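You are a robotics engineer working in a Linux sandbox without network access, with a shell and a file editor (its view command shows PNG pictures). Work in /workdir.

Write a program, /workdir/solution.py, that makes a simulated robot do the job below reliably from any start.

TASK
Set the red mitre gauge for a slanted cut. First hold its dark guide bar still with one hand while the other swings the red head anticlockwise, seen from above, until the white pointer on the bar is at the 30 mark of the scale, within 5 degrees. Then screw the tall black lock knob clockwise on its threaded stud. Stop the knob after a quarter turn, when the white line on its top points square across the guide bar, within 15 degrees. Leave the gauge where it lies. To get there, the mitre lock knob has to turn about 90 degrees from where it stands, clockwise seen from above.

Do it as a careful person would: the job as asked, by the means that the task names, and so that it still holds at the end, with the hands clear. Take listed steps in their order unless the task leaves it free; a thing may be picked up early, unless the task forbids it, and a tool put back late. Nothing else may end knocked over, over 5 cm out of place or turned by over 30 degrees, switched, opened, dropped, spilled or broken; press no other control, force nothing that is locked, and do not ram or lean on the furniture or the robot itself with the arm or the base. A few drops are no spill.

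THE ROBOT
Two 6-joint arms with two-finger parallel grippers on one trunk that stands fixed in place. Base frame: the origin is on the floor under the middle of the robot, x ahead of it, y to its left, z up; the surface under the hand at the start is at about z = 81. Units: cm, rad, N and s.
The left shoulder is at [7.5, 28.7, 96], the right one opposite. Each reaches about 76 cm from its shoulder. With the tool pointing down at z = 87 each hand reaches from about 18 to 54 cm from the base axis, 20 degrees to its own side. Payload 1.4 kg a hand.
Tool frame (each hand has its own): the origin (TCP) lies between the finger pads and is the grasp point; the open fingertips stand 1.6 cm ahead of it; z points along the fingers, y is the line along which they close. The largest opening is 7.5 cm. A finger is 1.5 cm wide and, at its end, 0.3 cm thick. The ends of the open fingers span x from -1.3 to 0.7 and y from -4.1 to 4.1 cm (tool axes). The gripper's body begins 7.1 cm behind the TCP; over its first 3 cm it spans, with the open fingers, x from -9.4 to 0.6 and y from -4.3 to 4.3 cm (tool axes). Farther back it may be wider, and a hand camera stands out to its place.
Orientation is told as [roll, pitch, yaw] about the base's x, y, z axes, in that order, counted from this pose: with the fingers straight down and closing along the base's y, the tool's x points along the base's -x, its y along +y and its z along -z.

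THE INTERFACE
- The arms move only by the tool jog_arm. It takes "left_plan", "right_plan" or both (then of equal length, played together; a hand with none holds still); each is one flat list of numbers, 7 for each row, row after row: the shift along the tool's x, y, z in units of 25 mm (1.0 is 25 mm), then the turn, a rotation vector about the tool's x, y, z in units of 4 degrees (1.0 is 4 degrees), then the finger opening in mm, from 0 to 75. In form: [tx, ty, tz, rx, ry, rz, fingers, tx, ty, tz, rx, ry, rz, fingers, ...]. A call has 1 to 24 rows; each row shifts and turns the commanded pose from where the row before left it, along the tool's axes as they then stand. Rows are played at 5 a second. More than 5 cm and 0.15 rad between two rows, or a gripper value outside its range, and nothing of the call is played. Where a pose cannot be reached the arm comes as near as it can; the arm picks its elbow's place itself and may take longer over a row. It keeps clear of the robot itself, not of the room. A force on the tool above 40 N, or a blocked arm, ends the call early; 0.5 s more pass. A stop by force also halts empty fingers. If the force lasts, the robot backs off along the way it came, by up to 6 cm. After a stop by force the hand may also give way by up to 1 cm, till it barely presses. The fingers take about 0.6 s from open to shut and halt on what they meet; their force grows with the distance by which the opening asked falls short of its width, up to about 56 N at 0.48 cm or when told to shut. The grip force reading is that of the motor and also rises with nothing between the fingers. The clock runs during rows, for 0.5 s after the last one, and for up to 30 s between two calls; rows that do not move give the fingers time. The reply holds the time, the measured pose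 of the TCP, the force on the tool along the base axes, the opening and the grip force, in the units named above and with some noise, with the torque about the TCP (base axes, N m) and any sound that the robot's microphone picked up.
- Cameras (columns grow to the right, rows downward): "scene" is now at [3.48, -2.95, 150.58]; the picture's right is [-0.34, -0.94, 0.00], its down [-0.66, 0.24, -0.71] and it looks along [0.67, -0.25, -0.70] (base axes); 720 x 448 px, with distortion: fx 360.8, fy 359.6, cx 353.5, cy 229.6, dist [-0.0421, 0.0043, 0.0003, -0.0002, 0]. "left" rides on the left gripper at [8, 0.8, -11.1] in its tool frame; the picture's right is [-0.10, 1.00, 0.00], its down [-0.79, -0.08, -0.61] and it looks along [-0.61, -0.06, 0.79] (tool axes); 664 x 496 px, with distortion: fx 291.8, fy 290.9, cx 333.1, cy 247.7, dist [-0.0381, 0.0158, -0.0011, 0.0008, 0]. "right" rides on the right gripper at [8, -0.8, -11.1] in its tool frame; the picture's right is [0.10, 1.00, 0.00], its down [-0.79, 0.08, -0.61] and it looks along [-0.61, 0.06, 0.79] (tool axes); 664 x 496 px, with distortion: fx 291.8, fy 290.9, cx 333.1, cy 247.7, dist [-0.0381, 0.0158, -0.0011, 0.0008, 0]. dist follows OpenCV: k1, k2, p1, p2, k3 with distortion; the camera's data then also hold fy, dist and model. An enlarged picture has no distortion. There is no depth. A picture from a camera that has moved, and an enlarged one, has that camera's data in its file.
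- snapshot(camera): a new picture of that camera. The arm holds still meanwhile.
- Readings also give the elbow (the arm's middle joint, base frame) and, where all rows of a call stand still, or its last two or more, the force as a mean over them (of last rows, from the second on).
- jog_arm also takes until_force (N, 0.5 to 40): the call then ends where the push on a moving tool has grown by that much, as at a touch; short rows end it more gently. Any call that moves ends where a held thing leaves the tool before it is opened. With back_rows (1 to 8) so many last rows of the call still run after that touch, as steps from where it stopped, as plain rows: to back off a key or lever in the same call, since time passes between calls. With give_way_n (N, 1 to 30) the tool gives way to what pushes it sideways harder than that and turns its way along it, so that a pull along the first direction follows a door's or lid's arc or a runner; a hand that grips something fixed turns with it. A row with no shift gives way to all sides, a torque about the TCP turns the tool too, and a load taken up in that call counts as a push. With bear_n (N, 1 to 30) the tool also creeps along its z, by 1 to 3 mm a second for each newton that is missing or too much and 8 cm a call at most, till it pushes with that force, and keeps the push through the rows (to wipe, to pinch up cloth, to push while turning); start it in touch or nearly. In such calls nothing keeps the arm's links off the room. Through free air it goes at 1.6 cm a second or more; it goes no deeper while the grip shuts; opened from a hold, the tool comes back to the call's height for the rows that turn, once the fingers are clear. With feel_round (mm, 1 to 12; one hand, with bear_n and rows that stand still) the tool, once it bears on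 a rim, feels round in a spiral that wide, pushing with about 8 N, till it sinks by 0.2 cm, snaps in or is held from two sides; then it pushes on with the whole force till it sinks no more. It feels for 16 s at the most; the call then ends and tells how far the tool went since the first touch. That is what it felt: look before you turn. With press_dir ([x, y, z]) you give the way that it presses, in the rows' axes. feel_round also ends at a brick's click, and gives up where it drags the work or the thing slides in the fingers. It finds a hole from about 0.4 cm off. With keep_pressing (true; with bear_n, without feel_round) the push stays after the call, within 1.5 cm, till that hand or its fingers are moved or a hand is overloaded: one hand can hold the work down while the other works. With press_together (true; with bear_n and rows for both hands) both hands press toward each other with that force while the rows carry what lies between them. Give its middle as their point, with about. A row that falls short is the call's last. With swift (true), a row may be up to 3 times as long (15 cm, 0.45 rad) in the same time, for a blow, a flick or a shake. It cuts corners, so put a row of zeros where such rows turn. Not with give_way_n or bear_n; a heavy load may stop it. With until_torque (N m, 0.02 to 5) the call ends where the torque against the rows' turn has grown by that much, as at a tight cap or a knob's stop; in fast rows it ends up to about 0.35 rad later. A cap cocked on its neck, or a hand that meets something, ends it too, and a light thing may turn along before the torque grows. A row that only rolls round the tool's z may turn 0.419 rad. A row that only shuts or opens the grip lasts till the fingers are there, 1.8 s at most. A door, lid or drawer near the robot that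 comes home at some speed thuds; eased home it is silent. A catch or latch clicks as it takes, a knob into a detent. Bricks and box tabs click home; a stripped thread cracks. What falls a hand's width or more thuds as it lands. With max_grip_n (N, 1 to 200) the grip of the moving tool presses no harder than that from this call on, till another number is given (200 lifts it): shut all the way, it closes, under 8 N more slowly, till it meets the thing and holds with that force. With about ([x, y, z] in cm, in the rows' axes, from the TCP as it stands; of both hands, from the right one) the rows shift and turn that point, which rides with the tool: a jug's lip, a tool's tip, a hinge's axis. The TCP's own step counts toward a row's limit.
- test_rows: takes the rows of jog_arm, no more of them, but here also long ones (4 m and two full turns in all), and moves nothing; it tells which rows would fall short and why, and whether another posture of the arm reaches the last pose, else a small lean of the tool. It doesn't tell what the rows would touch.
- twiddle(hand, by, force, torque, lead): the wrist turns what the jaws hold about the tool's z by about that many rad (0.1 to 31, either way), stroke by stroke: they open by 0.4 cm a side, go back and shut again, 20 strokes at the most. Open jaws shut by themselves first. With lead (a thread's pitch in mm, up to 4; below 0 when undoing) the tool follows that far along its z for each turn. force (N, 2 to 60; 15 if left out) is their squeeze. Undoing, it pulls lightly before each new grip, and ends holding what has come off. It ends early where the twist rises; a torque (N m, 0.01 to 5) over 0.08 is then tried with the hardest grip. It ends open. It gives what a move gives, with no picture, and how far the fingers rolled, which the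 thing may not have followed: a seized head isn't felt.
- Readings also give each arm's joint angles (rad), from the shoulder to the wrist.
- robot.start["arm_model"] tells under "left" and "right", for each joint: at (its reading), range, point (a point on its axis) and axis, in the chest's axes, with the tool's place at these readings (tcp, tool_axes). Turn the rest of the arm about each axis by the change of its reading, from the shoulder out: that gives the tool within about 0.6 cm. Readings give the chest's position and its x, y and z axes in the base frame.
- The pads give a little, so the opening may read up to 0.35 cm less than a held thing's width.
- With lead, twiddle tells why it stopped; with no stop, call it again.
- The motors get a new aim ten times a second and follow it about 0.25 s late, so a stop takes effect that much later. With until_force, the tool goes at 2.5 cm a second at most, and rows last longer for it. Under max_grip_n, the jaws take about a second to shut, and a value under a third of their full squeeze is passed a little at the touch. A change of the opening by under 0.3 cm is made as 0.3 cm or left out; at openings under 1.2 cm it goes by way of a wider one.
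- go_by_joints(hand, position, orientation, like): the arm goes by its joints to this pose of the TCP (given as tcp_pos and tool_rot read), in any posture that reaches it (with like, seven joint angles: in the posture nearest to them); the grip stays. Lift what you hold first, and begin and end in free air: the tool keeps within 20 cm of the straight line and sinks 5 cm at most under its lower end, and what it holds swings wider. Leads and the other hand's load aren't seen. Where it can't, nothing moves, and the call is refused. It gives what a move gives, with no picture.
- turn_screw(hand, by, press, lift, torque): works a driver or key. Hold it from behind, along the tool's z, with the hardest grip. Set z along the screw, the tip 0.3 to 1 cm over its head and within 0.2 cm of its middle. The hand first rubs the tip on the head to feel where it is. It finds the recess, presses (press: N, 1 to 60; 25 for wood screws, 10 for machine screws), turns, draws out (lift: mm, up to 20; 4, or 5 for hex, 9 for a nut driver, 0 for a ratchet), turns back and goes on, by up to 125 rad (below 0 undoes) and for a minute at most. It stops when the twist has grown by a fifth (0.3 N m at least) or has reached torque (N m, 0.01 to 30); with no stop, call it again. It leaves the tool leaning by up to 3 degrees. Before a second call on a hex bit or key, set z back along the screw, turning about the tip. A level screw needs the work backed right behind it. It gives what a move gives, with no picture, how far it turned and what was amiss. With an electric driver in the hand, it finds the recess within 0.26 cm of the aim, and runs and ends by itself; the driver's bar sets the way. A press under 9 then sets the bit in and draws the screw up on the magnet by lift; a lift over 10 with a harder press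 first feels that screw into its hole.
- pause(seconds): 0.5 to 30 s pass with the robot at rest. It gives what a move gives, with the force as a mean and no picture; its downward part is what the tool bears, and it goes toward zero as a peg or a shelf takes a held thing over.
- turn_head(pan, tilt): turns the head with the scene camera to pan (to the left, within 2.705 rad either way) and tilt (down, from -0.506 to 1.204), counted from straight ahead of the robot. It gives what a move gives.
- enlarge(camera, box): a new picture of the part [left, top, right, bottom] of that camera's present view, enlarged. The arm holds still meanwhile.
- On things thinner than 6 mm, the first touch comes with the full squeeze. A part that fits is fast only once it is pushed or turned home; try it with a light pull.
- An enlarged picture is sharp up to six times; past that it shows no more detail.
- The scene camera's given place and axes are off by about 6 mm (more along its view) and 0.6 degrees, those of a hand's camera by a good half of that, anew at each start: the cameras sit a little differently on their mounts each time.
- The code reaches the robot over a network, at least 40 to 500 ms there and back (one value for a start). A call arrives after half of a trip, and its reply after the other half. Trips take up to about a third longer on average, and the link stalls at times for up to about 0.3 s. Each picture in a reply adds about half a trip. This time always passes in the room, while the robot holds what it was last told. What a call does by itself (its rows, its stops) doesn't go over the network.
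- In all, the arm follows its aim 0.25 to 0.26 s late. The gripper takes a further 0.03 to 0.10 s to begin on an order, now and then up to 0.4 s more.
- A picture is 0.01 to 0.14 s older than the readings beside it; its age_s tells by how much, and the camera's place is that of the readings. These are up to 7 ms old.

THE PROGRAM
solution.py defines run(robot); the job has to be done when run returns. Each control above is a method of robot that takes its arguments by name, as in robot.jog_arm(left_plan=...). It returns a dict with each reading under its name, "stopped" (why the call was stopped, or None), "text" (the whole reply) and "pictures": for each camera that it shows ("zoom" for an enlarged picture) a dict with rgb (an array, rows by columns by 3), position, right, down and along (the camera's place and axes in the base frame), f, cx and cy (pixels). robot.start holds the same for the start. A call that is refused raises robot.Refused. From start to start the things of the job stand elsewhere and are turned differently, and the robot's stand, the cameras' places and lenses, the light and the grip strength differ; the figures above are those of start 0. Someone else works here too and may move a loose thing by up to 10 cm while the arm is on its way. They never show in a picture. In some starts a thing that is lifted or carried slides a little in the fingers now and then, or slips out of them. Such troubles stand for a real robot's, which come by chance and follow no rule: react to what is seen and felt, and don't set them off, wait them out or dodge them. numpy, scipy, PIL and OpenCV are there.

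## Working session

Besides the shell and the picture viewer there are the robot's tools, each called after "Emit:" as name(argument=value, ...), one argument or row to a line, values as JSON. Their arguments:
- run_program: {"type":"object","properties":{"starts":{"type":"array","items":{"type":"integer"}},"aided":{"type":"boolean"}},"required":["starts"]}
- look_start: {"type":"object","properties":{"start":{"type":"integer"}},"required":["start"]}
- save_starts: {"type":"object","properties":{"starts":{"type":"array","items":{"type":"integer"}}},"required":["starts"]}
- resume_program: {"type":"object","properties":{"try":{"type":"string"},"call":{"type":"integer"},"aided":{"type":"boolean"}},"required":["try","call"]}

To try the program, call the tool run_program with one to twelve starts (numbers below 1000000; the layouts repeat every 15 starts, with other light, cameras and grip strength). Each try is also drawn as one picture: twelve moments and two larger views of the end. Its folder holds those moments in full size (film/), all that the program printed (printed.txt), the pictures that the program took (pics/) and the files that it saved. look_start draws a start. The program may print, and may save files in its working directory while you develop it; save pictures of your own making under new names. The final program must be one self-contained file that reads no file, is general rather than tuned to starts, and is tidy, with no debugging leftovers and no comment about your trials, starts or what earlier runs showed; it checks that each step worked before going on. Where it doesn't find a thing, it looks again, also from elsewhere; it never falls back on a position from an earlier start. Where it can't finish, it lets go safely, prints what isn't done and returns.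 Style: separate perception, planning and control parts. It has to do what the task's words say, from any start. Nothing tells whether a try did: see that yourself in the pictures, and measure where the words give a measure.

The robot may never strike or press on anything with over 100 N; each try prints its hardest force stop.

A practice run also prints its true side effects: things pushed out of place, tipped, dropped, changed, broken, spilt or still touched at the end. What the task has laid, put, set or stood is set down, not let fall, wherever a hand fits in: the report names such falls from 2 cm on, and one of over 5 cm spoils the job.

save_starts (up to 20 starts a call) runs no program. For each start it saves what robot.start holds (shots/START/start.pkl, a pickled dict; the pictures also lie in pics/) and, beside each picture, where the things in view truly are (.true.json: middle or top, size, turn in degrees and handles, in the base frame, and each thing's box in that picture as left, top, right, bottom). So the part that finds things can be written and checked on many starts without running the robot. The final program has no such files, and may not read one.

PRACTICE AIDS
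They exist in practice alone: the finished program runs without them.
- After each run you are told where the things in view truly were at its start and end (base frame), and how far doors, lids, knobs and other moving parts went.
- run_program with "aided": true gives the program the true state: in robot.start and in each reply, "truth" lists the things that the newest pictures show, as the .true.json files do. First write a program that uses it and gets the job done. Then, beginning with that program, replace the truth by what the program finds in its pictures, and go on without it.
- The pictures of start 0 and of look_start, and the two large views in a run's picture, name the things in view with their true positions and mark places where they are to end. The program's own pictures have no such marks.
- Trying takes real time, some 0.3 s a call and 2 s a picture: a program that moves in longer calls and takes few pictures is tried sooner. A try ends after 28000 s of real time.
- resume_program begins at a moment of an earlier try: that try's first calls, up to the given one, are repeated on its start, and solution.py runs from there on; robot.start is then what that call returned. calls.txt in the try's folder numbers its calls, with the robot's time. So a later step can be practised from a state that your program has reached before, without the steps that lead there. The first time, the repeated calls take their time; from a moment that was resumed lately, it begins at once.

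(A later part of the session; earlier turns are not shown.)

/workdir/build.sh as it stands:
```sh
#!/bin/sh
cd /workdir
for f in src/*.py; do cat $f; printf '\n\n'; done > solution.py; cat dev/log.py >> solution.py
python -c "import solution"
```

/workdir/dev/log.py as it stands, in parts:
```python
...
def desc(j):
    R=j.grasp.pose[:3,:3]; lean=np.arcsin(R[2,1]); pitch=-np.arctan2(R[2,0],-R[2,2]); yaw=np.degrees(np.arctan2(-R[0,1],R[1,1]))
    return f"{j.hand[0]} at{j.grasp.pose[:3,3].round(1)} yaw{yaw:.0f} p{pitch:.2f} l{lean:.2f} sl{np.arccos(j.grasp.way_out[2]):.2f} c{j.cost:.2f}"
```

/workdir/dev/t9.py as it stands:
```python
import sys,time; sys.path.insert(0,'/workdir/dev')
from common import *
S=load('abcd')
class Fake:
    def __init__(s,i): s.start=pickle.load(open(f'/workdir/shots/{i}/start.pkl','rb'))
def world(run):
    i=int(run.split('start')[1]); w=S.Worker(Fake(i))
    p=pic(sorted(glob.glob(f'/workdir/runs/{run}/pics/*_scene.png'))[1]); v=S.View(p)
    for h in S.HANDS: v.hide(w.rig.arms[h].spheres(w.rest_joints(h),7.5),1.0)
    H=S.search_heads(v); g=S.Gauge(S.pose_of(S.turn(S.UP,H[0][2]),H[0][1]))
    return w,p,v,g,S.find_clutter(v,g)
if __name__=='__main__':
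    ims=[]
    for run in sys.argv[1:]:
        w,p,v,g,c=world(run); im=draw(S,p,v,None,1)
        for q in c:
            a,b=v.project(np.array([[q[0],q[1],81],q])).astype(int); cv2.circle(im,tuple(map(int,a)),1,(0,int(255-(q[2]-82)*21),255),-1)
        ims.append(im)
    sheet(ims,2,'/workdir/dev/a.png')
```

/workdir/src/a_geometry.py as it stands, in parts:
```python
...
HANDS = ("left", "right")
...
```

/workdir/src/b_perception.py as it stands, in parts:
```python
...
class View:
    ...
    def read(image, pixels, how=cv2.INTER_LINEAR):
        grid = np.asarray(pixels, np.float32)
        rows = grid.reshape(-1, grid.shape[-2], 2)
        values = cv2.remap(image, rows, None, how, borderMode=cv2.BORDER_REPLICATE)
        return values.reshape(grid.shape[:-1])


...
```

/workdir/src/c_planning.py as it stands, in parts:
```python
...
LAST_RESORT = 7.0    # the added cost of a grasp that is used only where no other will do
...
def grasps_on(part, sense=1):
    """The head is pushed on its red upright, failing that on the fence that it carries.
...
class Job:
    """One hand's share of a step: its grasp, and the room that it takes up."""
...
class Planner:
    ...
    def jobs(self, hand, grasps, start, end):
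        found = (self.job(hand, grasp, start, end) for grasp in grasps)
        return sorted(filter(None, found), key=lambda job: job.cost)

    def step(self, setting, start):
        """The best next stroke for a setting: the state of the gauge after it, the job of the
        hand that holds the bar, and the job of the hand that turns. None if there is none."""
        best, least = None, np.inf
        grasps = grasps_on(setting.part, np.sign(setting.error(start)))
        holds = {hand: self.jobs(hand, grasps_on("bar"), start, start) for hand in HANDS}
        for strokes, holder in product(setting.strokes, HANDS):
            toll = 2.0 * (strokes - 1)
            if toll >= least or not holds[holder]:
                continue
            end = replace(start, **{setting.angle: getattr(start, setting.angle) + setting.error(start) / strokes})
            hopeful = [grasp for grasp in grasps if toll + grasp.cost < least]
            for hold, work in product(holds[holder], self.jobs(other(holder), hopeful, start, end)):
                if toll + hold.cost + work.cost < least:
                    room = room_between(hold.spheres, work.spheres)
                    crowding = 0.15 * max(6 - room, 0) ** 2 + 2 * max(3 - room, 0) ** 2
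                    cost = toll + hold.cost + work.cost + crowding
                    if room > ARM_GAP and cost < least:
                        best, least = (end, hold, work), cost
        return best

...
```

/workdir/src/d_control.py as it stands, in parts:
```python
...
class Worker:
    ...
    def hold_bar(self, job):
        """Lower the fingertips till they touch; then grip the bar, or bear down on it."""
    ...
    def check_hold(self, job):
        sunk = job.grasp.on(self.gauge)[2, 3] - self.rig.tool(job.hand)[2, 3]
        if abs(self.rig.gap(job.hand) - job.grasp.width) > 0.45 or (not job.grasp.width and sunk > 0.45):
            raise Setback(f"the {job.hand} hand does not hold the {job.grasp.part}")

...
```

```bash
cd /workdir && cat src/d_control.py; cat dev/log.py; cat dev/sum.sh
```

```text
# ======================================================================================
# Control
# ======================================================================================

class Setback(Exception):
    """A step did not go as planned, and may be tried again."""


class Blocked(Setback):
    """Something stands in the way of the swinging fence."""


class Unfinished(Exception):
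    """The job cannot go on."""


class Rig:
    """The robot with its newest readings, and moves in terms of where the tools truly are."""
    FAST, SLOW = (2.5, 0.1), (0.5, 0.05)   # cm and rad in one row

    def __init__(self, robot):
        self.robot, self.readings = robot, robot.start
        self.arms = {hand: TrueArm(robot.start, hand) for hand in HANDS}
        self.aims = {hand: self.read_pose(hand) for hand in HANDS}
        self.trims = {hand: np.zeros(6) for hand in HANDS}
        self.grips = dict.fromkeys(HANDS, FULL_OPENING)
        self.mounts = {hand: np.linalg.inv(self.read_pose(hand)) @ camera_pose(robot.start["pictures"][hand])
                       for hand in HANDS}

    def read_pose(self, hand):
        rotation = Rotation.from_euler("xyz", self.readings[hand + "_tool_rot"]).as_matrix()
        return pose_of(rotation @ FINGERS_DOWN, self.readings[hand + "_tcp_pos"])

    def joints(self, hand):
        read = np.array(self.readings[hand + "_joint angles"])[Arm.MOVING]
        solved = self.arms[hand].model.inverse(self.read_pose(hand))
        return solved if solved is not None and np.abs(solved - read).max() < 0.1 else read

    def tool(self, hand):
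        return self.arms[hand].tool(self.joints(hand))

    def lag(self, hand):
        return np.linalg.norm((self.aims[hand] - self.read_pose(hand))[:2, 3])

    def gap(self, hand):
        return self.readings[hand + "_finger_gap"]

    def spheres(self, hand):
        return self.arms[hand].spheres(self.joints(hand), self.gap(hand))

    def picture(self, camera):
        return self.robot.snapshot(camera=camera)["pictures"][camera]

    def rows(self, hand, aims):
        plan = []
        for before, aim in zip([self.aims[hand], *aims], aims):
            step = np.linalg.inv(before) @ aim
            plan += [*(step[:3, 3] / 2.5), *(to_rotvec(step[:3, :3]) / (4 * DEG)), 10 * self.grips[hand]]
        return {hand + "_plan": [round(float(number), 5) for number in plan]}

    def play(self, hand, aims, **options):
        """Send poses, in terms of the readings, as rows."""
        for first in range(0, len(aims), 24):
            batch = aims[first:first + 24]
            self.readings = self.robot.jog_arm(**self.rows(hand, batch), **options)
            self.aims[hand] = batch[-1]
            short = self.readings.get(f"{hand} hand out of reach, approached as far as the arm can")
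            if self.readings["stopped"] or short:
                self.aims[hand] = self.read_pose(hand)
                raise Setback(f"the {hand} arm stopped: {self.readings['stopped'] or short}")

    def follow(self, hand, waypoints, pace):
        """Go through joint angles, evenly in the joints and within the pace."""
        model = self.arms[hand].model
        joints = model.inverse(self.aims[hand])
        joints = self.joints(hand) if joints is None else joints
        aims = []
        for goal in np.array(waypoints) + self.trims[hand]:
            poses = [model.forward(q)[0] for q in np.linspace(joints, goal, 9)]
            steps = [np.linalg.inv(a) @ b for a, b in zip(poses, poses[1:])]
            longest = max(max(np.linalg.norm(step[:3, 3]) / pace[0],
                              np.linalg.norm(to_rotvec(step[:3, :3])) / pace[1]) for step in steps)
            count = max(1, int(np.ceil(8 * longest)))
            aims += [model.forward(q)[0] for q in np.linspace(joints, goal, count + 1)[1:]]
            joints = goal
        self.play(hand, aims)

    def move(self, hand, poses, pace):
        """Bring the tool through true poses."""
        waypoints = [self.arms[hand].reach(pose) for pose in poses]
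        if any(joints is None for joints in waypoints):
            raise Setback(f"the {hand} arm cannot reach its place")
        self.follow(hand, waypoints, pace)

    def settle(self, hand, poses, pace):
        """Move, then aim past the last pose by as much as the soft joints trail it."""
        self.move(hand, poses, pace)
        for _ in range(3):
            miss = np.linalg.inv(poses[-1]) @ self.tool(hand)
            if np.linalg.norm(miss[:3, 3]) < 0.2 and np.linalg.norm(to_rotvec(miss[:3, :3])) < 1.5 * DEG:
                return
            trim = self.trims[hand] + 0.8 * (self.arms[hand].reach(poses[-1]) - self.joints(hand))
            self.trims[hand] = trim.clip(-0.04, 0.04)
            self.move(hand, poses[-1:], self.SLOW)

    def set_grip(self, hand, opening, force=200):
        self.grips[hand] = opening
        self.play(hand, [self.aims[hand]] * 4, max_grip_n=force)
        return self.gap(hand)


class Worker:
    """Does the job step by step, and keeps what is known of the gauge."""
    HEAD_POSES = [(0.0, 0.98), (-0.4, 0.9), (0.4, 0.9), (0.0, 1.2), (-0.8, 0.8), (0.8, 0.8), (0.0, 0.7)]

    def __init__(self, robot):
        self.robot, self.rig = robot, Rig(robot)
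        self.gauge = self.planner = self.head_pose = self.box = None
        self.turned = 0.0   # how far the whole gauge has been turned to free its fence
        self.engaged = {}   # the grasp of each hand that is down at the gauge
        self.failed = []    # jobs that went wrong

    def rest_joints(self, hand):
        side = 1 if hand == "left" else -1
        rotation = turn(UP, 0.45 * side) @ turn([0, 1, 0], -0.5) @ FINGERS_DOWN
        return self.rig.arms[hand].model.inverse(pose_of(rotation, [28, 43 * side, 104]))

    def prepare(self):
        """Take the arms out of the head camera's view and check how the hand cameras sit."""
        rig = self.rig
        for hand in HANDS:
            rig.follow(hand, [self.rest_joints(hand)], Rig.FAST)
            pictures = [self.robot.start["pictures"][hand], rig.picture(hand)]
            rig.mounts[hand] = true_mount(pictures, rig.mounts[hand])

    # ---- Looking

    def scene_view(self, picture):
        view = View(picture)
        for hand in HANDS:
            view.hide(self.rig.spheres(hand), 1.0)
        return view

    def close_view(self):
        return self.scene_view(self.robot.enlarge(camera="scene", box=self.box)["pictures"]["zoom"])

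    def hand_view(self, hand):
        tool = self.rig.tool(hand)
        view = View(self.rig.picture(hand), tool @ self.rig.mounts[hand])
        view.hide(hand_spheres(tool, self.rig.gap(hand), camera=False), 0.2)
        view.hide(self.rig.spheres(other(hand)), 1.0)
        DUMP('hand', hand, self)
        return view

    def survey(self):
        """Find the gauge with the head camera and read both of its angles."""
        for pan, tilt in self.HEAD_POSES * 2:
            if self.head_pose != (pan, tilt):
                self.robot.turn_head(pan=pan, tilt=tilt)
                self.head_pose = (pan, tilt)
            overview = self.scene_view(self.rig.picture("scene"))
            for _, pivot, heading in search_heads(overview)[:2]:
                self.box = overview.box_round(pivot + 2 * UP, 16)
                gauge = read_gauge(self.close_view(), pivot, heading)
                if gauge:
                    if self.gauge and np.linalg.norm((gauge.pivot - self.gauge.pivot)[:2]) > 1.5:
                        self.failed.clear()
                    self.gauge = gauge
                    self.planner = Planner(self.rig.arms, find_clutter(overview, gauge), self.failed)
                    return
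        raise Unfinished("the gauge was not found")

    def register(self, hand, roughly=False):
        """Learn from the hand's camera where the hand truly is beside the gauge."""
        tool, view = self.rig.tool(hand), self.hand_view(hand)
        fit = locate(view, self.gauge, tool[:3, 3], roughly)
        if fit:
            seen = self.gauge.pose @ np.linalg.inv(fit.gauge.pose) @ tool
            LOG('look', hand, seen[:3, 3] - tool[:3, 3], np.degrees(to_rotvec(seen[:3, :3] @ tool[:3, :3].T)), fit.matched, round(fit.share, 2), np.sqrt(np.diag(fit.covariance))[:3])
            noise = fit.covariance[:6, :6] + np.diag([0.05] * 3 + [0.003] * 3) ** 2
            self.rig.arms[hand].learn(self.rig.joints(hand), seen, noise)
        elif roughly:
            raise Setback(f"the {hand} hand's camera does not show the gauge")
        else:
            self.check_place()

    def check_place(self):
        if has_moved(self.close_view(), self.gauge):
            raise Setback("the gauge is not where it was")

    def look_at_swing(self, expected):
        """The head's swing, as a mean over the cameras that show it."""
        guess = replace(self.gauge, swing=expected)
        fits = [read_swing(self.close_view(), guess, guess.pivot, 0.25)]
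        fits += [read_swing(self.hand_view(hand), guess, self.rig.tool(hand)[:3, 3], 0.5) for hand in HANDS]
        LOG('swing', np.degrees(expected).round(1), [fit and (np.degrees([fit.gauge.swing, fit.covariance[6, 6] ** 0.5]), fit.matched, round(fit.share, 2)) for fit in fits])
        readings = [(fit.gauge.swing, 1 / fit.covariance[6, 6]) for fit in fits if fit]
        swings, weights = zip(*readings or [(expected, 1)])
        return np.average(swings, weights=weights)

    # ---- Moving

    def travel(self, hand, goal, opening):
        rig = self.rig
        path = None if goal is None else self.planner.path(
            hand, rig.joints(hand), goal, max(opening, rig.gap(hand)), self.gauge, rig.spheres(other(hand)))
        if path is None:
            raise Setback(f"there is no clear way for the {hand} arm")
        rig.trims[hand], rig.grips[hand] = np.zeros(6), opening
        rig.follow(hand, path, Rig.FAST)

    def approach(self, job):
        """Bring a hand to just above its place, looking on the way."""
        rig, hand, grasp = self.rig, job.hand, job.grasp
        lookout = self.planner.lookout(job, self.gauge, rig.mounts[hand], rig.spheres(other(hand)))
        self.travel(hand, lookout, grasp.opening)
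        if not self.engaged:
            self.check_place()
        self.register(hand, roughly=True)
        self.travel(hand, rig.arms[hand].reach(grasp.off(self.gauge, HOVER)), grasp.opening)
        self.register(hand)
        self.engaged[hand] = grasp
        rig.move(hand, grasp.way(self.gauge, HOVER, 5), Rig.SLOW)
        self.register(hand)

    def withdraw(self, hand):
        """Let go, back away from the gauge and go to rest."""
        rig, grasp = self.rig, self.engaged.pop(hand, None)
        if grasp:
            if rig.grips[hand] != grasp.opening:
                rig.set_grip(hand, grasp.opening)
            part = rig.tool(hand) @ np.linalg.inv(grasp.pose)
            poses = [part @ grasp.backed(back) for back in np.linspace(0, HOVER, 5)]
            rig.trims[hand] = np.zeros(6)
            rig.follow(hand, [q for q in map(rig.arms[hand].reach, poses) if q is not None], Rig.SLOW)
        if np.abs(rig.joints(hand) - self.rest_joints(hand)).max() > 0.1:
            self.travel(hand, self.rest_joints(hand), rig.grips[hand])

    # ---- The steps

    def hold_bar(self, job):
        """Lower the fingertips till they touch; then grip the bar, or bear down on it."""
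        rig, hand, grasp = self.rig, job.hand, job.grasp
        self.approach(job)
        rig.settle(hand, grasp.way(self.gauge, 5, 2.5), Rig.SLOW)
        SHOW('arrived', hand, self)
        level, sinking = grasp.on(self.gauge)[2, 3], False
        rig.move(hand, grasp.way(self.gauge, 2.5, 1), Rig.SLOW)
        for depth in np.arange(0.4, 3.0, 0.4):
            before = rig.tool(hand)[2, 3]
            rig.move(hand, [shifted(grasp.off(self.gauge, 1), -depth * UP)], Rig.SLOW)
            height = rig.tool(hand)[2, 3]
            SHOW(f'down {depth:.1f} height {height - level:.2f}', hand, self)
            if sinking and before - height < 0.12 and height - level < 0.6:
                break
            sinking = sinking or before - height > 0.2
        else:
            raise Setback(f"the {hand} fingers did not come down at the bar")
        depth += -0.3 if grasp.width else 0.8
        rig.move(hand, [shifted(grasp.off(self.gauge, 1), -depth * UP)], Rig.SLOW)
        rig.set_grip(hand, 0)
        SHOW('shut', hand, self)
        self.check_hold(job)

    def check_hold(self, job):
        sunk = job.grasp.on(self.gauge)[2, 3] - self.rig.tool(job.hand)[2, 3]
        if abs(self.rig.gap(job.hand) - job.grasp.width) > 0.45 or (not job.grasp.width and sunk > 0.45):
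            raise Setback(f"the {job.hand} hand does not hold the {job.grasp.part}")

    def stroke(self, job, start, end):
        """Carry a hand round with its part, from one state of the gauge to another."""
        angle = abs(end.swing - start.swing) + abs(end.screw - start.screw)
        shares = np.linspace(0, 1, int(angle / (5 * DEG)) + 2)[1:]
        self.rig.move(job.hand, [job.grasp.on(between(start, end, share)) for share in shares], Rig.SLOW)

    def swing_head(self, job, hold, goal):
        """Push the head round, each time by no more than the angle that the cameras show is left."""
        sense = np.sign(goal.swing - self.gauge.swing)
        self.approach(job)
        self.rig.move(job.hand, job.grasp.way(self.gauge, 5, 0), Rig.SLOW)
        SHOW('arrived', job.hand, self)
        aim = replace(self.gauge, swing=self.gauge.swing - job.grasp.stand_off / job.grasp.pose[1, 3])
        while (left := sense * (goal.swing - self.gauge.swing)) > 0.7 * DEG:
            step = np.clip(left, 1.5 * DEG, max(3 * DEG, 0.85 * left))
            pushed, aim = aim, replace(aim, swing=aim.swing + sense * step)
            self.check_hold(hold)
            self.stroke(job, pushed, aim)
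            SHOW('pushed', job.hand, self); SHOW('      ', hold.hand, self)
            before = self.gauge.swing
            expected = sense * max(sense * before, sense * aim.swing - 2 * DEG)
            self.gauge = replace(self.gauge, swing=self.look_at_swing(expected))
            gained, trailing = sense * (self.gauge.swing - before), sense * (aim.swing - self.gauge.swing)
            if gained < 0.3 * step and trailing > 12 * DEG:
                trouble = Blocked if self.rig.lag(job.hand) > 0.9 else Setback
                raise trouble("the head does not follow the push")

    def make_room(self, hold):
        """Turn the held gauge on the spot, just far enough for the fence to finish its swing."""
        angle = SWUNG.error(self.gauge) + np.sign(SWUNG.error(self.gauge)) * 3 * DEG
        self.turned += abs(angle)
        if self.turned > 22 * DEG:
            raise Unfinished("something stands in the way of the fence")
        print(f"The fence is blocked: turning the gauge on the spot by {abs(angle) / DEG:.0f} degrees.")
        self.check_hold(hold)
        hand = hold.hand
        motions = [about(self.gauge.pivot, turn(UP, -angle * share)) for share in (0.25, 0.5, 0.75, 1)]
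        self.rig.trims[hand] = np.zeros(6)
        self.rig.move(hand, [motion @ self.rig.tool(hand) for motion in motions], Rig.SLOW)
        SHOW('turned', hand, self)
        self.gauge = self.gauge.moved(motions[-1])

    def screw_knob(self, job, hold, goal):
        """Grip the knob by two flats and turn it, a little further for the give of the hand."""
        self.approach(job)
        self.rig.settle(job.hand, job.grasp.way(self.gauge, 5, 3), Rig.SLOW)
        self.rig.settle(job.hand, job.grasp.way(self.gauge, 3, 0), Rig.SLOW)
        SHOW('arrived', job.hand, self)
        self.rig.set_grip(job.hand, 0, force=30)
        SHOW('shut', job.hand, self)
        self.check_hold(job)
        self.check_hold(hold)
        further = np.sign(goal.screw - self.gauge.screw) * 4 * DEG
        self.stroke(job, self.gauge, replace(goal, screw=goal.screw + further))
        SHOW('screwed', job.hand, self); SHOW('       ', hold.hand, self)
        self.gauge = goal

    def attempt(self, goal, hold, work):
        """Hold the bar, turn the head or the knob by one stroke, and let go."""
        LOG('plan', work.grasp.part, np.degrees([goal.swing, goal.screw]), desc(hold), '|', desc(work), 'room', round(room_between(hold.spheres, work.spheres), 1))
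        job = hold
        try:
            self.hold_bar(hold)
            job = work
            (self.swing_head if work.grasp.part == "head" else self.screw_knob)(work, hold, goal)
        except Blocked:
            self.withdraw(work.hand)
            if not SWUNG.is_met(self.gauge, 0.55):
                self.make_room(hold)
        except Setback as setback:
            print(f"Starting the step again: {setback}.")
            self.failed.append(job)
        self.withdraw(work.hand)
        self.withdraw(hold.hand)

    def adjust(self, setting):
        """Work on a part until the head camera shows it well within its tolerance."""
        for _ in range(12):
            if setting.is_met(self.gauge, 0.55):
                return
            step = self.planner.step(setting, self.gauge)
            if step is None:
                break
            self.attempt(*step)
            self.survey()
        if not setting.is_met(self.gauge):
            raise Unfinished(f"the hands could not bring the {setting.part} to its mark")

    def work(self):
        """Swing the head, then lock it. If it has slipped by then, unlock it and do both again."""
        self.prepare()
        self.survey()
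        self.adjust(SWUNG)
        self.adjust(LOCKED)
        if not SWUNG.is_met(self.gauge):
            for setting in (UNLOCKED, SWUNG, LOCKED):
                self.adjust(setting)

    def let_go(self):
        for hand in sorted(HANDS, key=lambda hand: hand in self.engaged and self.engaged[hand].part == "bar"):
            try:
                if self.planner:
                    self.withdraw(hand)
            except (Setback, self.robot.Refused) as trouble:
                print(f"The {hand} hand is not back at rest: {trouble}.")


def run(robot):
    worker = Worker(robot)
    try:
        worker.work()
    except (Setback, Unfinished, robot.Refused) as trouble:
        print(f"Stopped: {trouble}.")
        worker.let_go()
    for setting in (SWUNG, LOCKED):
        if worker.gauge is None:
            print(f"Not done: the {setting.part} is not set.")
        else:
            angle = setting.goal - setting.error(worker.gauge)
            print(f"{'Done' if setting.is_met(worker.gauge) else 'Not done'}: the {setting.part} is at "
                  f"{angle / DEG:.1f} degrees; its mark is {setting.goal / DEG:.0f}.")


import pickle
np.set_printoptions(precision=2,suppress=True,linewidth=200)
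DUMPS=[]
def LOG(*a): print(*a)
def DUMP(kind,hand,w):
    r=w.rig; DUMPS.append(dict(kind=kind,hand=hand,gauge=(w.gauge.pose,w.gauge.swing,w.gauge.screw),tools={h:r.tool(h) for h in HANDS},mounts=dict(r.mounts),gaps={h:r.gap(h) for h in HANDS},spheres={h:r.spheres(h) for h in HANDS}))
    pickle.dump(DUMPS,open('dumps.pkl','wb'))
def SHOW(n,h,w):
    rig=w.rig; r=rig.readings; lag=rig.read_pose(h)[:3,3]-rig.aims[h][:3,3]; lr=np.degrees(to_rotvec(rig.read_pose(h)[:3,:3]@rig.aims[h][:3,:3].T))
    print(n,h[0],'at',(np.linalg.inv(w.gauge.pose)@rig.tool(h))[:3,3],'lag',lag,lr.round(1),'F',r[h+'_ft_force'],'T',r[h+'_wrist_torque'],'gap',r[h+'_finger_gap'],r[h+'_grip_force'],[(k,r[k]) for k in r if 'sound' in k or 'hear' in k])
def desc(j):
    R=j.grasp.pose[:3,:3]; lean=np.arcsin(R[2,1]); pitch=-np.arctan2(R[2,0],-R[2,2]); yaw=np.degrees(np.arctan2(-R[0,1],R[1,1]))
    return f"{j.hand[0]} at{j.grasp.pose[:3,3].round(1)} yaw{yaw:.0f} p{pitch:.2f} l{lean:.2f} sl{np.arccos(j.grasp.way_out[2]):.2f} c{j.cost:.2f}"
#!/bin/sh
for d in "$@"; do echo == $d; grep "^plan\|^swing\|^Start\|^Stop\|^rej\|^moved\|^survey\|^The \|one:\|Error" $d/printed.txt | cut -c1-170 | sed 's/np.float64//g; s/array//g; s/ T \[.*gap/ gap/'; done
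```

```bash
cd /workdir && sed -n 1,140p src/b_perception.py; ls dev runs
```

```text
# ======================================================================================
# Perception
# ======================================================================================

def camera_pose(picture):
    axes = np.array([picture["right"], picture["down"], picture["along"]], float).T
    return pose_of(Rotation.from_matrix(axes).as_matrix(), picture["position"])


class View:
    """A picture with its camera, and the part of it that the robot may hide."""

    def __init__(self, picture, camera=None):
        camera = camera_pose(picture) if camera is None else camera
        self.centre, self.axes = camera[:3, 3], camera[:3, :3].T
        self.focal = np.array([picture["f"], picture.get("fy", picture["f"])], float)
        self.middle = np.array([picture["cx"], picture["cy"]], float)
        self.lens = np.array(picture.get("dist", np.zeros(5)), float)
        rgb = cv2.GaussianBlur(np.asarray(picture["rgb"], np.float32), (0, 0), 0.8)
        red, green, blue = cv2.split(rgb)
        self.light = np.log(rgb.mean(2) + 12)
        self.redness = (red - green - 0.5 * np.maximum(green - blue, 0)) / (red + green + 20)
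        self.blueness = (blue - red) / (blue + red + 20)
        self.size = np.array(self.light.shape[::-1])
        self.hidden = np.zeros(self.light.shape, np.uint8)

    def depth(self, points):
        return (points - self.centre) @ self.axes[2]

    def project(self, points):
        local = (points - self.centre) @ self.axes.T
        flat = local[..., :2] / np.maximum(local[..., 2:], 0.5)
        x, y = flat[..., 0], flat[..., 1]
        square = np.minimum(x * x + y * y, 3.0)
        k1, k2, p1, p2, k3 = self.lens
        radial = 1 + square * (k1 + square * (k2 + square * k3))
        bent = np.stack([x * radial + 2 * p1 * x * y + p2 * (square + 2 * x * x),
                         y * radial + 2 * p2 * x * y + p1 * (square + 2 * y * y)], -1)
        return bent * self.focal + self.middle

    def on_level(self, pixel, height):
        """The point at a height that a pixel shows, leaving out the lens's slight distortion."""
        ray = np.r_[(np.asarray(pixel) - self.middle) / self.focal, 1.0] @ self.axes
        return self.centre + ray * (height - self.centre[2]) / min(ray[2], -1e-3)

    def box_round(self, point, radius):
        middle, half = self.project(point), radius * self.focal[0] / self.depth(point)
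        return np.clip(np.r_[middle - half, middle + half], 0, np.tile(self.size - 1, 2)).tolist()

    def hide(self, spheres, margin):
        around = Rotation.create_group("I").apply([0.3, 0.5, 0.81])
        for *centre, radius in spheres:
            surface = centre + (radius + margin) * around
            surface = surface[self.depth(surface) > 1.0]
            if len(surface) > 2:
                corners = np.clip(self.project(surface), -5000, 5000).astype(np.int32)
                cv2.fillConvexPoly(self.hidden, cv2.convexHull(corners), 1)

    def shows(self, pixels):
        inside = ((pixels >= 2) & (pixels < self.size - 2)).all(-1)
        return inside & (self.read(self.hidden, pixels, cv2.INTER_NEAREST) == 0)

    @staticmethod
    def read(image, pixels, how=cv2.INTER_LINEAR):
        grid = np.asarray(pixels, np.float32)
        rows = grid.reshape(-1, grid.shape[-2], 2)
        values = cv2.remap(image, rows, None, how, borderMode=cv2.BORDER_REPLICATE)
        return values.reshape(grid.shape[:-1])


def first_hit(gauge, eye, targets):
    """Along the rays from the eye (0) through the targets (1): where each meets the gauge,
    and in what colour. The fence's knobs are modelled only roughly and give the colour -1."""
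    reach, colour = np.full(len(targets), np.inf), np.full(len(targets), BENCH)
    for solid in SOLIDS + FENCE_KNOBS:
        to_local = np.linalg.inv(gauge.frame(solid.part))
        origin = place(to_local, eye)
        rate = (place(to_local, targets) - origin) @ solid.normals.T
        rate[np.abs(rate) < 1e-9] = 1e-9
        crossing = (solid.offsets - solid.normals @ origin) / rate
        entries = np.where(rate < 0, crossing, -np.inf)
        entry, leave = entries.max(1), np.where(rate > 0, crossing, np.inf).min(1)
        hit = (entry < leave) & (entry > 0) & (entry < reach)
        reach[hit] = entry[hit]
        colour[hit] = -1 if solid in FENCE_KNOBS else solid.colours[entries.argmax(1)[hit]]
    return reach, colour


class Outline:
    """Points along the gauge's edges and white lines, each in the frame of its part."""
    SPACING = 0.4

    def __init__(self):
        pieces = [(solid.part, a, b, False) for solid in SOLIDS for a, b in solid.edges()]
        pieces += [(part, a, b, True) for part, a, b in WHITE_LINES]
        rows = []
        for part, a, b, is_line in pieces:
            count = 4 if is_line else max(1, round(np.linalg.norm(b - a) / self.SPACING))
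            rows += [(part, a + (b - a) * (k + 0.5) / count, unit(b - a), is_line)
                     for k in range(count)]
        self.parts, self.points, self.directions, self.is_line = map(np.array, zip(*rows))

    def placed(self, gauge, chosen, along=0.0):
        local = self.points[chosen] + along * self.directions[chosen]
        points = np.empty_like(local)
        for part in ("bar", "head", "knob"):
            on_part = self.parts[chosen] == part
            points[on_part] = place(gauge.frame(part), local[on_part])
        return points


OUTLINE = Outline()
BRIGHTNESS_RANK = np.array([1, 1, 2, 1, 0])


def visible_edges(view, gauge):
    """The outline's points that should show: their numbers, pixels, normals in the picture,
    the colours behind and ahead of them along the normal, and the pixels per cm there."""
    every = np.arange(len(OUTLINE.points))
    points = OUTLINE.placed(gauge, every)
    tangent = OUTLINE.placed(gauge, every, 0.1) - points
    sight = points - view.centre
    across = unit(np.cross(tangent, sight))
    pixels = view.project(points)
    along = unit(view.project(points + tangent) - pixels)
    normals = np.c_[-along[:, 1], along[:, 0]]
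    across *= np.sign(((view.project(points + 0.1 * across) - pixels) * normals).sum(1))[:, None]
    reach_behind, behind = first_hit(gauge, view.centre, points - 0.1 * across)
    reach_ahead, ahead = first_hit(gauge, view.centre, points + 0.1 * across)
    covered = (1 - np.minimum(reach_behind, reach_ahead)) * np.linalg.norm(sight, axis=1) > 0.4
    good = (~covered & view.shows(pixels) & (view.depth(points) > 3) & (behind >= 0) & (ahead >= 0)
            & (OUTLINE.is_line | (behind != ahead)))
    behind[OUTLINE.is_line] = ahead[OUTLINE.is_line] = WHITE
    scale = view.focal[0] / view.depth(points)
    return every[good], pixels[good], normals[good], behind[good], ahead[good], scale[good]


def match_edges(view, pixels, normals, behind, ahead, scale, radius):
    """Search along each normal for the expected edge: its offset in pixels and its strength."""
    span = np.maximum(radius * scale, 3.0)
dev:
a.png
b.png
ba.py
cal_out.pkl
common.py
crop.py
exp1.py
exp2.py
exp3.py
exp_cal.py
force1.py
force2.py
handgrid.py
kin.py
log.py
o1.txt
o2.txt
sum.sh
sweep.py
t1.py
t10.py
t11.py
t12.py
t13.py
t14.py
t15.py
t16.py
t2.py
t3.py
t4.py
t5.py
t6.py
t7.py
t8.py
t9.py
things.py
tools_list.py

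runs:
002_start4
003_start4
004_start4
005_start1
005_start7
005_start9
007_start13
008_start13
009_start8
010_start0
010_start14
010_start4
010_start7
011_start10
011_start11
011_start12
011_start3
011_start5
011_start6
012_start1
012_start20
012_start21
012_start9
013_start11
013_start8
014_start13
014_start14
```

```bash
cd /workdir && cat dev/t11.py dev/common.py dev/force2.py; nproc; ls shots | head -80 | tr '\n' ' '
```

```text
import sys,time; sys.path.insert(0,'/workdir/dev')
from t9 import *
from dataclasses import replace
exec(open('/workdir/dev/log.py').read().split('def desc')[1].join(['def desc','']))
OFF={0:(0,0),1:(0,0),2:(0,0),3:(0,-5),4:(0,-20),5:(0,-10),6:(5,0),7:(0,0),8:(0,-10),9:(5,-5),10:(0,0),11:(10,0),12:(0,-10),13:(0,-10),14:(5,-20)}
RUN={(0,0):'010_start0',(0,-5):'011_start3',(0,-20):'010_start4',(0,-10):'011_start5',(5,0):'011_start6',(10,0):'011_start11',(5,-20):'010_start14',(5,-5):'011_start6'}
cache={}
def sim(off,g,verbose=False):
    if off not in cache: cache[off]=world(RUN[off])
    w,p,v,_,c=cache[off]; arms=w.rig.arms
    P=S.Planner(arms,c,[]); out=[]
    rest={h:w.rest_joints(h) for h in S.HANDS}
    for st in (S.SWUNG,S.LOCKED):
        n=0
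        while abs(st.error(g))>0.55*st.tolerance:
            goal,hold,work=P.step(st,g) or (None,)*3; n+=1
            if goal is None: out.append(f'{st.part}:NONE@{np.degrees(getattr(g,st.angle)):.0f}'); return out
            if verbose: print('   ',st.part,np.degrees([goal.swing,goal.screw]),desc(hold),'|',desc(work),'room',round(S.room_between(hold.spheres,work.spheres),1))
            for job,oth,g2 in ((hold,arms[work.hand].spheres(rest[work.hand],7.5),goal),(work,hold.spheres,goal)):
                h=job.hand; lk=P.lookout(job,g,w.rig.mounts[h],oth); hv=arms[h].reach(job.grasp.off(g,S.HOVER)); hv2=arms[h].reach(job.grasp.off(g2,S.HOVER))
                for nm,a,b,gg,op in (('look',rest[h],lk,g,7.5),('hover',lk,hv,g,job.grasp.opening),('back',hv2,rest[h],g2,job.grasp.opening)):
                    if P.path(h,a,b,op,gg,oth) is None: out.append(f'NOPATH {st.part} {h} {nm}')
            g=goal; cost=hold.cost+work.cost
        out.append(f'{st.part}:{n}({cost:.1f})')
    return out
if __name__=='__main__':
    if sys.argv[1]=='real':
        for i in map(int,sys.argv[2:]):
            p,y=truth(i); t=time.time(); print(i,p[:2],np.degrees(y).round(),sim(OFF[i],S.Gauge(S.pose_of(S.turn(S.UP,y),p)),True),f'{time.time()-t:.0f}s',flush=True)
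    else:
        rng=np.random.default_rng(int(sys.argv[2])); k=0
        while k<int(sys.argv[3]):
            off=list(RUN)[rng.integers(7)]; p=np.r_[rng.uniform(48,59),rng.normal(1,5)+off[1],81]; y=rng.uniform(65,290)*S.DEG
            if p[0]>59.5: continue
            g=S.Gauge(S.pose_of(S.turn(S.UP,y),p))
            if off not in cache: cache[off]=world(RUN[off])
            c=cache[off][4]; c=c[(c[:,0]<74)&(c[:,2]>82.5)]
            if g.distance(c).min()<1.5: continue
            k+=1; t=time.time(); print(off,p[:2].round(1),np.degrees(y).round(),sim(off,g),f'{time.time()-t:.0f}s',flush=True)
import sys,glob,pickle,json,types
def load(parts='abc'):
    src=''.join(open(f).read() for f in sorted(glob.glob('/workdir/src/*.py')) if f.split('/')[-1][0] in parts)
    m=types.ModuleType('S'); sys.modules['S']=m; exec(compile(src,'S','exec'),m.__dict__); return m
import numpy as np,cv2
np.set_printoptions(precision=2,suppress=True,linewidth=200)
def pic(path):
    p=json.load(open(path[:-4]+'.json')); p['rgb']=cv2.imread(path)[:,:,::-1].copy(); return p
def truth(i):
    t={}
    for c in ['scene','left','right']:
        for th in json.load(open(f'/workdir/shots/{i%15}/pics/000_{c}.true.json'))['things']: t[th['name']]=th
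    k=np.array(t['mitre lock knob']['pivot']); c=np.array(t['mitre gauge']['centre']); h=np.array(t['mitre fence']['handles'][0]); f=np.array(t['mitre fence']['centre'])
    d=f-h; yaw=np.arctan2(d[1],d[0])-np.pi/2
    return np.r_[t['mitre head']['pivot'][:2],81.],(yaw+np.pi)%(2*np.pi)-np.pi
def draw(S,p,view,g,s=1):
    im=(255*(np.asarray(p['rgb'])[:,:,::-1]/255)**.8).astype(np.uint8)
    im[view.hidden>0]=im[view.hidden>0]*0.6+np.array([60,0,0])
    im=cv2.resize(im,None,fx=s,fy=s,interpolation=cv2.INTER_CUBIC)
    if g is None: return im
    ch,px,n,b,a,sc=S.visible_edges(view,g)
    if len(ch)==0: return im
    off,st=S.match_edges(view,px,n,b,a,sc,0.15)
    for q,o,t,c in zip(px,off,st,sc):
        ok=abs(o)<max(.08*c,1.3) and t>.35
        cv2.circle(im,(int((q[0]+.5)*s),int((q[1]+.5)*s)),1,(0,255,0) if ok else (255,0,255),-1)
    return im
def sheet(ims,cols,path):
    h=max(i.shape[0] for i in ims); w=max(i.shape[1] for i in ims); R=(len(ims)+cols-1)//cols
    W=np.zeros((R*h,cols*w,3),np.uint8)
    for k,i in enumerate(ims): W[k//cols*h:k//cols*h+i.shape[0],k%cols*w:k%cols*w+i.shape[1]]=i
    cv2.imwrite(path,W)

# forced test: press holds only; knob unheld in the second half
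_grasps=grasps_on
def grasps_on(part,sense=1):
    g=_grasps(part,sense)
    return [x for x in g if not x.width] if part=='bar' else g
def work(self):
    self.prepare(); self.survey()
    self.adjust(SWUNG)
    self.adjust(replace(LOCKED,goal=45*DEG))
    Worker.hold_bar=lambda s,j: None
    ch=Worker.check_hold
    Worker.check_hold=lambda s,j: None if j.grasp.part=='bar' else ch(s,j)
    self.attempt(*self.planner.step(LOCKED,self.gauge)); self.survey()
Worker.work=work
2
0 1 10 11 12 13 14 15 16 17 18 19 2 20 21 22 23 24 25 26 27 28 29 3 30 31 32 33 34 4 40 41 42 43 44 45 46 47 48 49 5 50 51 52 53 54 55 56 57 58 59 6 7 8 9 
```

```bash
cd /workdir && python - <<'E'
import re
p='src/c_planning.py'; s=open(p).read()
s=s.replace('''        holds = {hand: self.jobs(hand, grasps_on("bar"), start, start) for hand in HANDS}
''','''        holds = {hand: self.jobs(hand, grasps_on("bar"), start, start) for hand in HANDS}
        if setting.part == "knob":
            for hand in HANDS:
                holds[hand].append(Job(hand, None, np.zeros((1, 4)), 2 * LAST_RESORT))
''')
open(p,'w').write(s)
p='src/d_control.py'; s=open(p).read()
s=s.replace('''            self.hold_bar(hold)
            job = work''','''            if hold.grasp:
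                self.hold_bar(hold)
            job = work''')
s=s.replace('''        self.check_hold(job)
        self.check_hold(hold)
        further''','''        self.check_hold(job)
        if hold.grasp:
            self.check_hold(hold)
        further''')
open(p,'w').write(s)
p='dev/log.py'; s=open(p).read()
s=s.replace('''def desc(j):
''','''def desc(j):
    if j.grasp is None: return 'unheld'
''')
open(p,'w').write(s)
E
./build.sh; ls runs/012_start1/pics | head -40; cat dev/t9.py
(timeout 550 python dev/t11.py rand 1 25 > dev/o1.txt 2>&1 &) ; timeout 550 python dev/t11.py rand 2 25 > dev/o2.txt 2>&1; cat dev/o1.txt dev/o2.txt
```

```text
000_left.json
000_left.png
000_right.json
000_right.png
000_scene.json
000_scene.png
002_left.json
002_left.png
005_right.json
005_right.png
007_scene.json
007_scene.png
008_zoom.json
008_zoom.png
011_zoom.json
011_zoom.png
012_left.json
012_left.png
014_left.json
014_left.png
016_left.json
016_left.png
029_right.json
029_right.png
031_right.json
031_right.png
033_right.json
033_right.png
038_zoom.json
038_zoom.png
039_left.json
039_left.png
040_right.json
040_right.png
042_zoom.json
042_zoom.png
043_left.json
043_left.png
044_right.json
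044_right.png
import sys,time; sys.path.insert(0,'/workdir/dev')
from common import *
S=load('abcd')
class Fake:
    def __init__(s,i): s.start=pickle.load(open(f'/workdir/shots/{i}/start.pkl','rb'))
def world(run):
    i=int(run.split('start')[1]); w=S.Worker(Fake(i))
    p=pic(sorted(glob.glob(f'/workdir/runs/{run}/pics/*_scene.png'))[1]); v=S.View(p)
    for h in S.HANDS: v.hide(w.rig.arms[h].spheres(w.rest_joints(h),7.5),1.0)
    H=S.search_heads(v); g=S.Gauge(S.pose_of(S.turn(S.UP,H[0][2]),H[0][1]))
    return w,p,v,g,S.find_clutter(v,g)
if __name__=='__main__':
    ims=[]
    for run in sys.argv[1:]:
        w,p,v,g,c=world(run); im=draw(S,p,v,None,1)
        for q in c:
            a,b=v.project(np.array([[q[0],q[1],81],q])).astype(int); cv2.circle(im,tuple(map(int,a)),1,(0,int(255-(q[2]-82)*21),255),-1)
        ims.append(im)
    sheet(ims,2,'/workdir/dev/a.png')
(0, -10) [58.5 -7.3] 278.0 ['head:1(3.6)', 'knob:2(4.0)'] 14s
(0, -10) [51.4 -6.8] 251.0 ['head:1(0.9)', 'knob:1(1.6)'] 10s
(0, -5) [54.  -2.5] 235.0 ['head:1(0.6)', 'knob:2(0.9)'] 16s
(10, 0) [51.3 -1.1] 86.0 ['head:2(2.4)', 'knob:1(0.9)'] 16s
(0, -5) [54.6  1.7] 107.0 ['head:1(8.4)', 'knob:1(1.9)'] 13s
Traceback (most recent call last):
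  File "/workdir/dev/t11.py", line 39, in <module>
    k+=1; t=time.time(); print(off,p[:2].round(1),np.degrees(y).round(),sim(off,g),f'{time.time()-t:.0f}s',flush=True)
                                                                        ~~~^^^^^^^
  File "/workdir/dev/t11.py", line 20, in sim
    h=job.hand; lk=P.lookout(job,g,w.rig.mounts[h],oth); hv=arms[h].reach(job.grasp.off(g,S.HOVER)); hv2=arms[h].reach(job.grasp.off(g2,S.HOVER))
                   ~~~~~~~~~^^^^^^^^^^^^^^^^^^^^^^^^^^^
  File "S", line 925, in lookout
AttributeError: 'NoneType' object has no attribute 'off'
```

```bash
cd /workdir && cat dev/o2.txt; python - <<'E'
p='dev/t11.py'; s=open(p).read()
s=s.replace('''                h=job.hand; lk''','''                if job.grasp is None: out.append('unheld'); continue
                h=job.hand; lk''')
open(p,'w').write(s)
E
(timeout 560 python dev/t11.py rand 1 30 > dev/o1.txt 2>&1 &) ; timeout 560 python dev/t11.py rand 2 30 > dev/o2.txt 2>&1; cat dev/o1.txt dev/o2.txt
```

```text
(10, 0) [51.3 -1.1] 86.0 ['head:2(2.4)', 'knob:1(0.9)'] 16s
(0, -5) [54.6  1.7] 107.0 ['head:1(8.4)', 'knob:1(1.9)'] 13s
Traceback (most recent call last):
  File "/workdir/dev/t11.py", line 39, in <module>
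    k+=1; t=time.time(); print(off,p[:2].round(1),np.degrees(y).round(),sim(off,g),f'{time.time()-t:.0f}s',flush=True)
                                                                        ~~~^^^^^^^
  File "/workdir/dev/t11.py", line 20, in sim
    h=job.hand; lk=P.lookout(job,g,w.rig.mounts[h],oth); hv=arms[h].reach(job.grasp.off(g,S.HOVER)); hv2=arms[h].reach(job.grasp.off(g2,S.HOVER))
                   ~~~~~~~~~^^^^^^^^^^^^^^^^^^^^^^^^^^^
  File "S", line 925, in lookout
AttributeError: 'NoneType' object has no attribute 'off'
(0, -10) [58.5 -7.3] 278.0 ['head:1(3.6)', 'knob:2(4.0)'] 23s
(0, -10) [51.4 -6.8] 251.0 ['head:1(0.9)', 'knob:1(1.6)'] 14s
(0, -5) [54.  -2.5] 235.0 ['head:1(0.6)', 'knob:2(0.9)'] 20s
(0, -20) [ 53.9 -22.7] 242.0 ['head:1(1.4)', 'knob:2(3.3)'] 15s
(0, 0) [53.   1.2] 156.0 ['head:1(4.6)', 'knob:2(3.0)'] 26s
(0, -20) [ 50.2 -20.3] 234.0 ['head:1(1.2)', 'knob:2(1.5)'] 16s
(0, 0) [53.3  6. ] 281.0 ['head:1(2.3)', 'knob:1(1.8)'] 14s
(0, -5) [56.  -4.9] 127.0 ['head:1(7.7)', 'knob:2(1.0)'] 19s
(10, 0) [58.7  0.4] 91.0 ['head:1(10.1)', 'knob:1(2.4)'] 8s
(0, -5) [54.9 -5.9] 203.0 ['head:1(1.5)', 'knob:3(3.5)'] 34s
(10, 0) [48.4 -1.6] 168.0 ['head:1(2.2)', 'knob:2(2.2)'] 34s
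(5, -20) [ 48.7 -18.5] 257.0 ['head:1(0.8)', 'knob:1(1.8)'] 11s
(0, -5) [50.9 -8.7] 180.0 ['head:1(2.3)', 'knob:2(2.3)'] 35s
(5, 0) [53.6  1.2] 98.0 ['head:1(8.1)', 'knob:1(0.9)'] 16s
(0, -10) [55.5 -7.4] 108.0 ['head:3(4.5)', 'knob:1(1.9)'] 34s
(10, 0) [56.8 -1.5] 83.0 ['head:1(10.0)', 'knob:1(2.5)'] 11s
(0, -5) [57.5 -4.1] 171.0 ['head:1(8.0)', 'knob:4(3.3)'] 45s
(10, 0) [51.   1.3] 210.0 ['head:1(1.0)', 'knob:2(1.2)'] 33s
(0, -5) [57.2 -3. ] 113.0 ['head:1(7.8)', 'knob:2(0.8)'] 17s
(10, 0) [55.   4.8] 282.0 ['head:1(3.2)', 'knob:1(3.1)'] 19s
(5, -20) [ 53.3 -20.5] 160.0 ['head:1(3.4)', 'knob:2(1.5)'] 29s
(0, -5) [54.5 -2.7] 217.0 ['head:1(1.1)', 'knob:2(1.5)'] 18s
(0, -10) [57.1 -9.6] 214.0 ['head:1(1.9)', 'knob:2(4.4)'] 11s
(5, -20) [ 50.7 -18. ] 113.0 ['head:1(1.9)', 'knob:1(1.4)'] 11s
(5, -20) [ 48.7 -15.6] 102.0 ['head:1(1.1)', 'knob:1(0.7)'] 11s
(10, 0) [51.3 -1.1] 86.0 ['head:2(2.4)', 'knob:1(0.9)'] 24s
(0, -5) [54.6  1.7] 107.0 ['head:1(8.4)', 'knob:1(1.9)'] 18s
(5, -20) [ 51.  -21.8] 192.0 ['head:1(3.2)', 'unheld', 'knob:1(14.8)'] 11s
(0, 0) [49.7 -0.6] 216.0 ['head:1(0.8)', 'knob:2(0.9)'] 32s
(5, -20) [ 55.  -16.3] 219.0 ['head:1(1.8)', 'knob:4(3.0)'] 26s
(0, -20) [ 52.3 -23.5] 143.0 ['head:1(2.2)', 'knob:1(1.4)'] 14s
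(5, 0) [57.8  3.1] 137.0 ['head:1(7.7)', 'knob:2(2.5)'] 15s
(0, -10) [58.2  1.3] 221.0 ['head:1(1.4)', 'knob:2(2.7)'] 15s
(5, 0) [49.1  5.2] 264.0 ['head:1(0.9)', 'knob:1(0.5)'] 17s
(0, 0) [55.5  4.6] 210.0 ['head:1(1.2)', 'knob:2(2.6)'] 22s
(0, -10) [53.7 -4.7] 259.0 ['head:1(1.1)', 'knob:1(2.2)'] 12s
(0, -20) [ 52.8 -17.8] 203.0 ['head:1(2.3)', 'unheld', 'knob:1(14.9)'] 11s
(0, 0) [53.5 -1.8] 141.0 ['head:1(7.7)', 'knob:2(3.0)'] 24s
(10, 0) [53.8  7.6] 88.0 ['head:1(9.9)', 'knob:1(2.5)'] 10s
(0, -10) [ 55.7 -16.1] 267.0 ['head:1(8.2)', 'knob:2(8.9)'] 19s
(0, 0) [57.2  1.4] 284.0 ['head:1(4.4)', 'knob:1(4.8)'] 15s
(10, 0) [56.4 -0.4] 109.0 ['head:1(7.9)', 'knob:1(2.1)'] 12s
(5, 0) [49.9  0. ] 201.0 ['head:1(1.0)', 'knob:2(1.6)'] 32s
(0, -5) [48.2 -0.8] 87.0 ['head:1(2.3)', 'knob:1(0.6)'] 13s
(5, 0) [58.3  1. ] 194.0 ['head:1(2.3)', 'knob:3(4.4)'] 27s
(0, -10) [54.8 -9.4] 282.0 ['head:1(2.3)', 'knob:2(3.0)'] 19s
(0, -10) [55.6 -7.2] 74.0 ['head:2(5.7)', 'knob:1(3.9)'] 22s
(0, -5) [51.3 -7.4] 242.0 ['head:1(0.8)', 'knob:1(2.7)'] 14s
(0, 0) [51.3  0.3] 251.0 ['head:1(0.9)', 'knob:1(1.0)'] 13s
(0, 0) [49.2  6.7] 286.0 ['head:1(1.7)', 'knob:1(1.6)'] 15s
(0, -20) [ 51.5 -22.3] 153.0 ['head:1(2.4)', 'knob:1(1.6)'] 16s
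(0, -10) [ 52.  -10.1] 67.0 ['head:1(4.1)', 'knob:1(3.7)'] 12s
(5, -20) [ 50.3 -22.4] 133.0 ['head:1(2.0)', 'knob:1(1.6)'] 13s
(0, -5) [54.7 -5.3] 270.0 ['head:1(1.8)', 'knob:2(3.1)'] 14s
(0, -10) [48.7  3.3] 192.0 ['head:1(1.4)', 'knob:2(2.3)'] 26s
```

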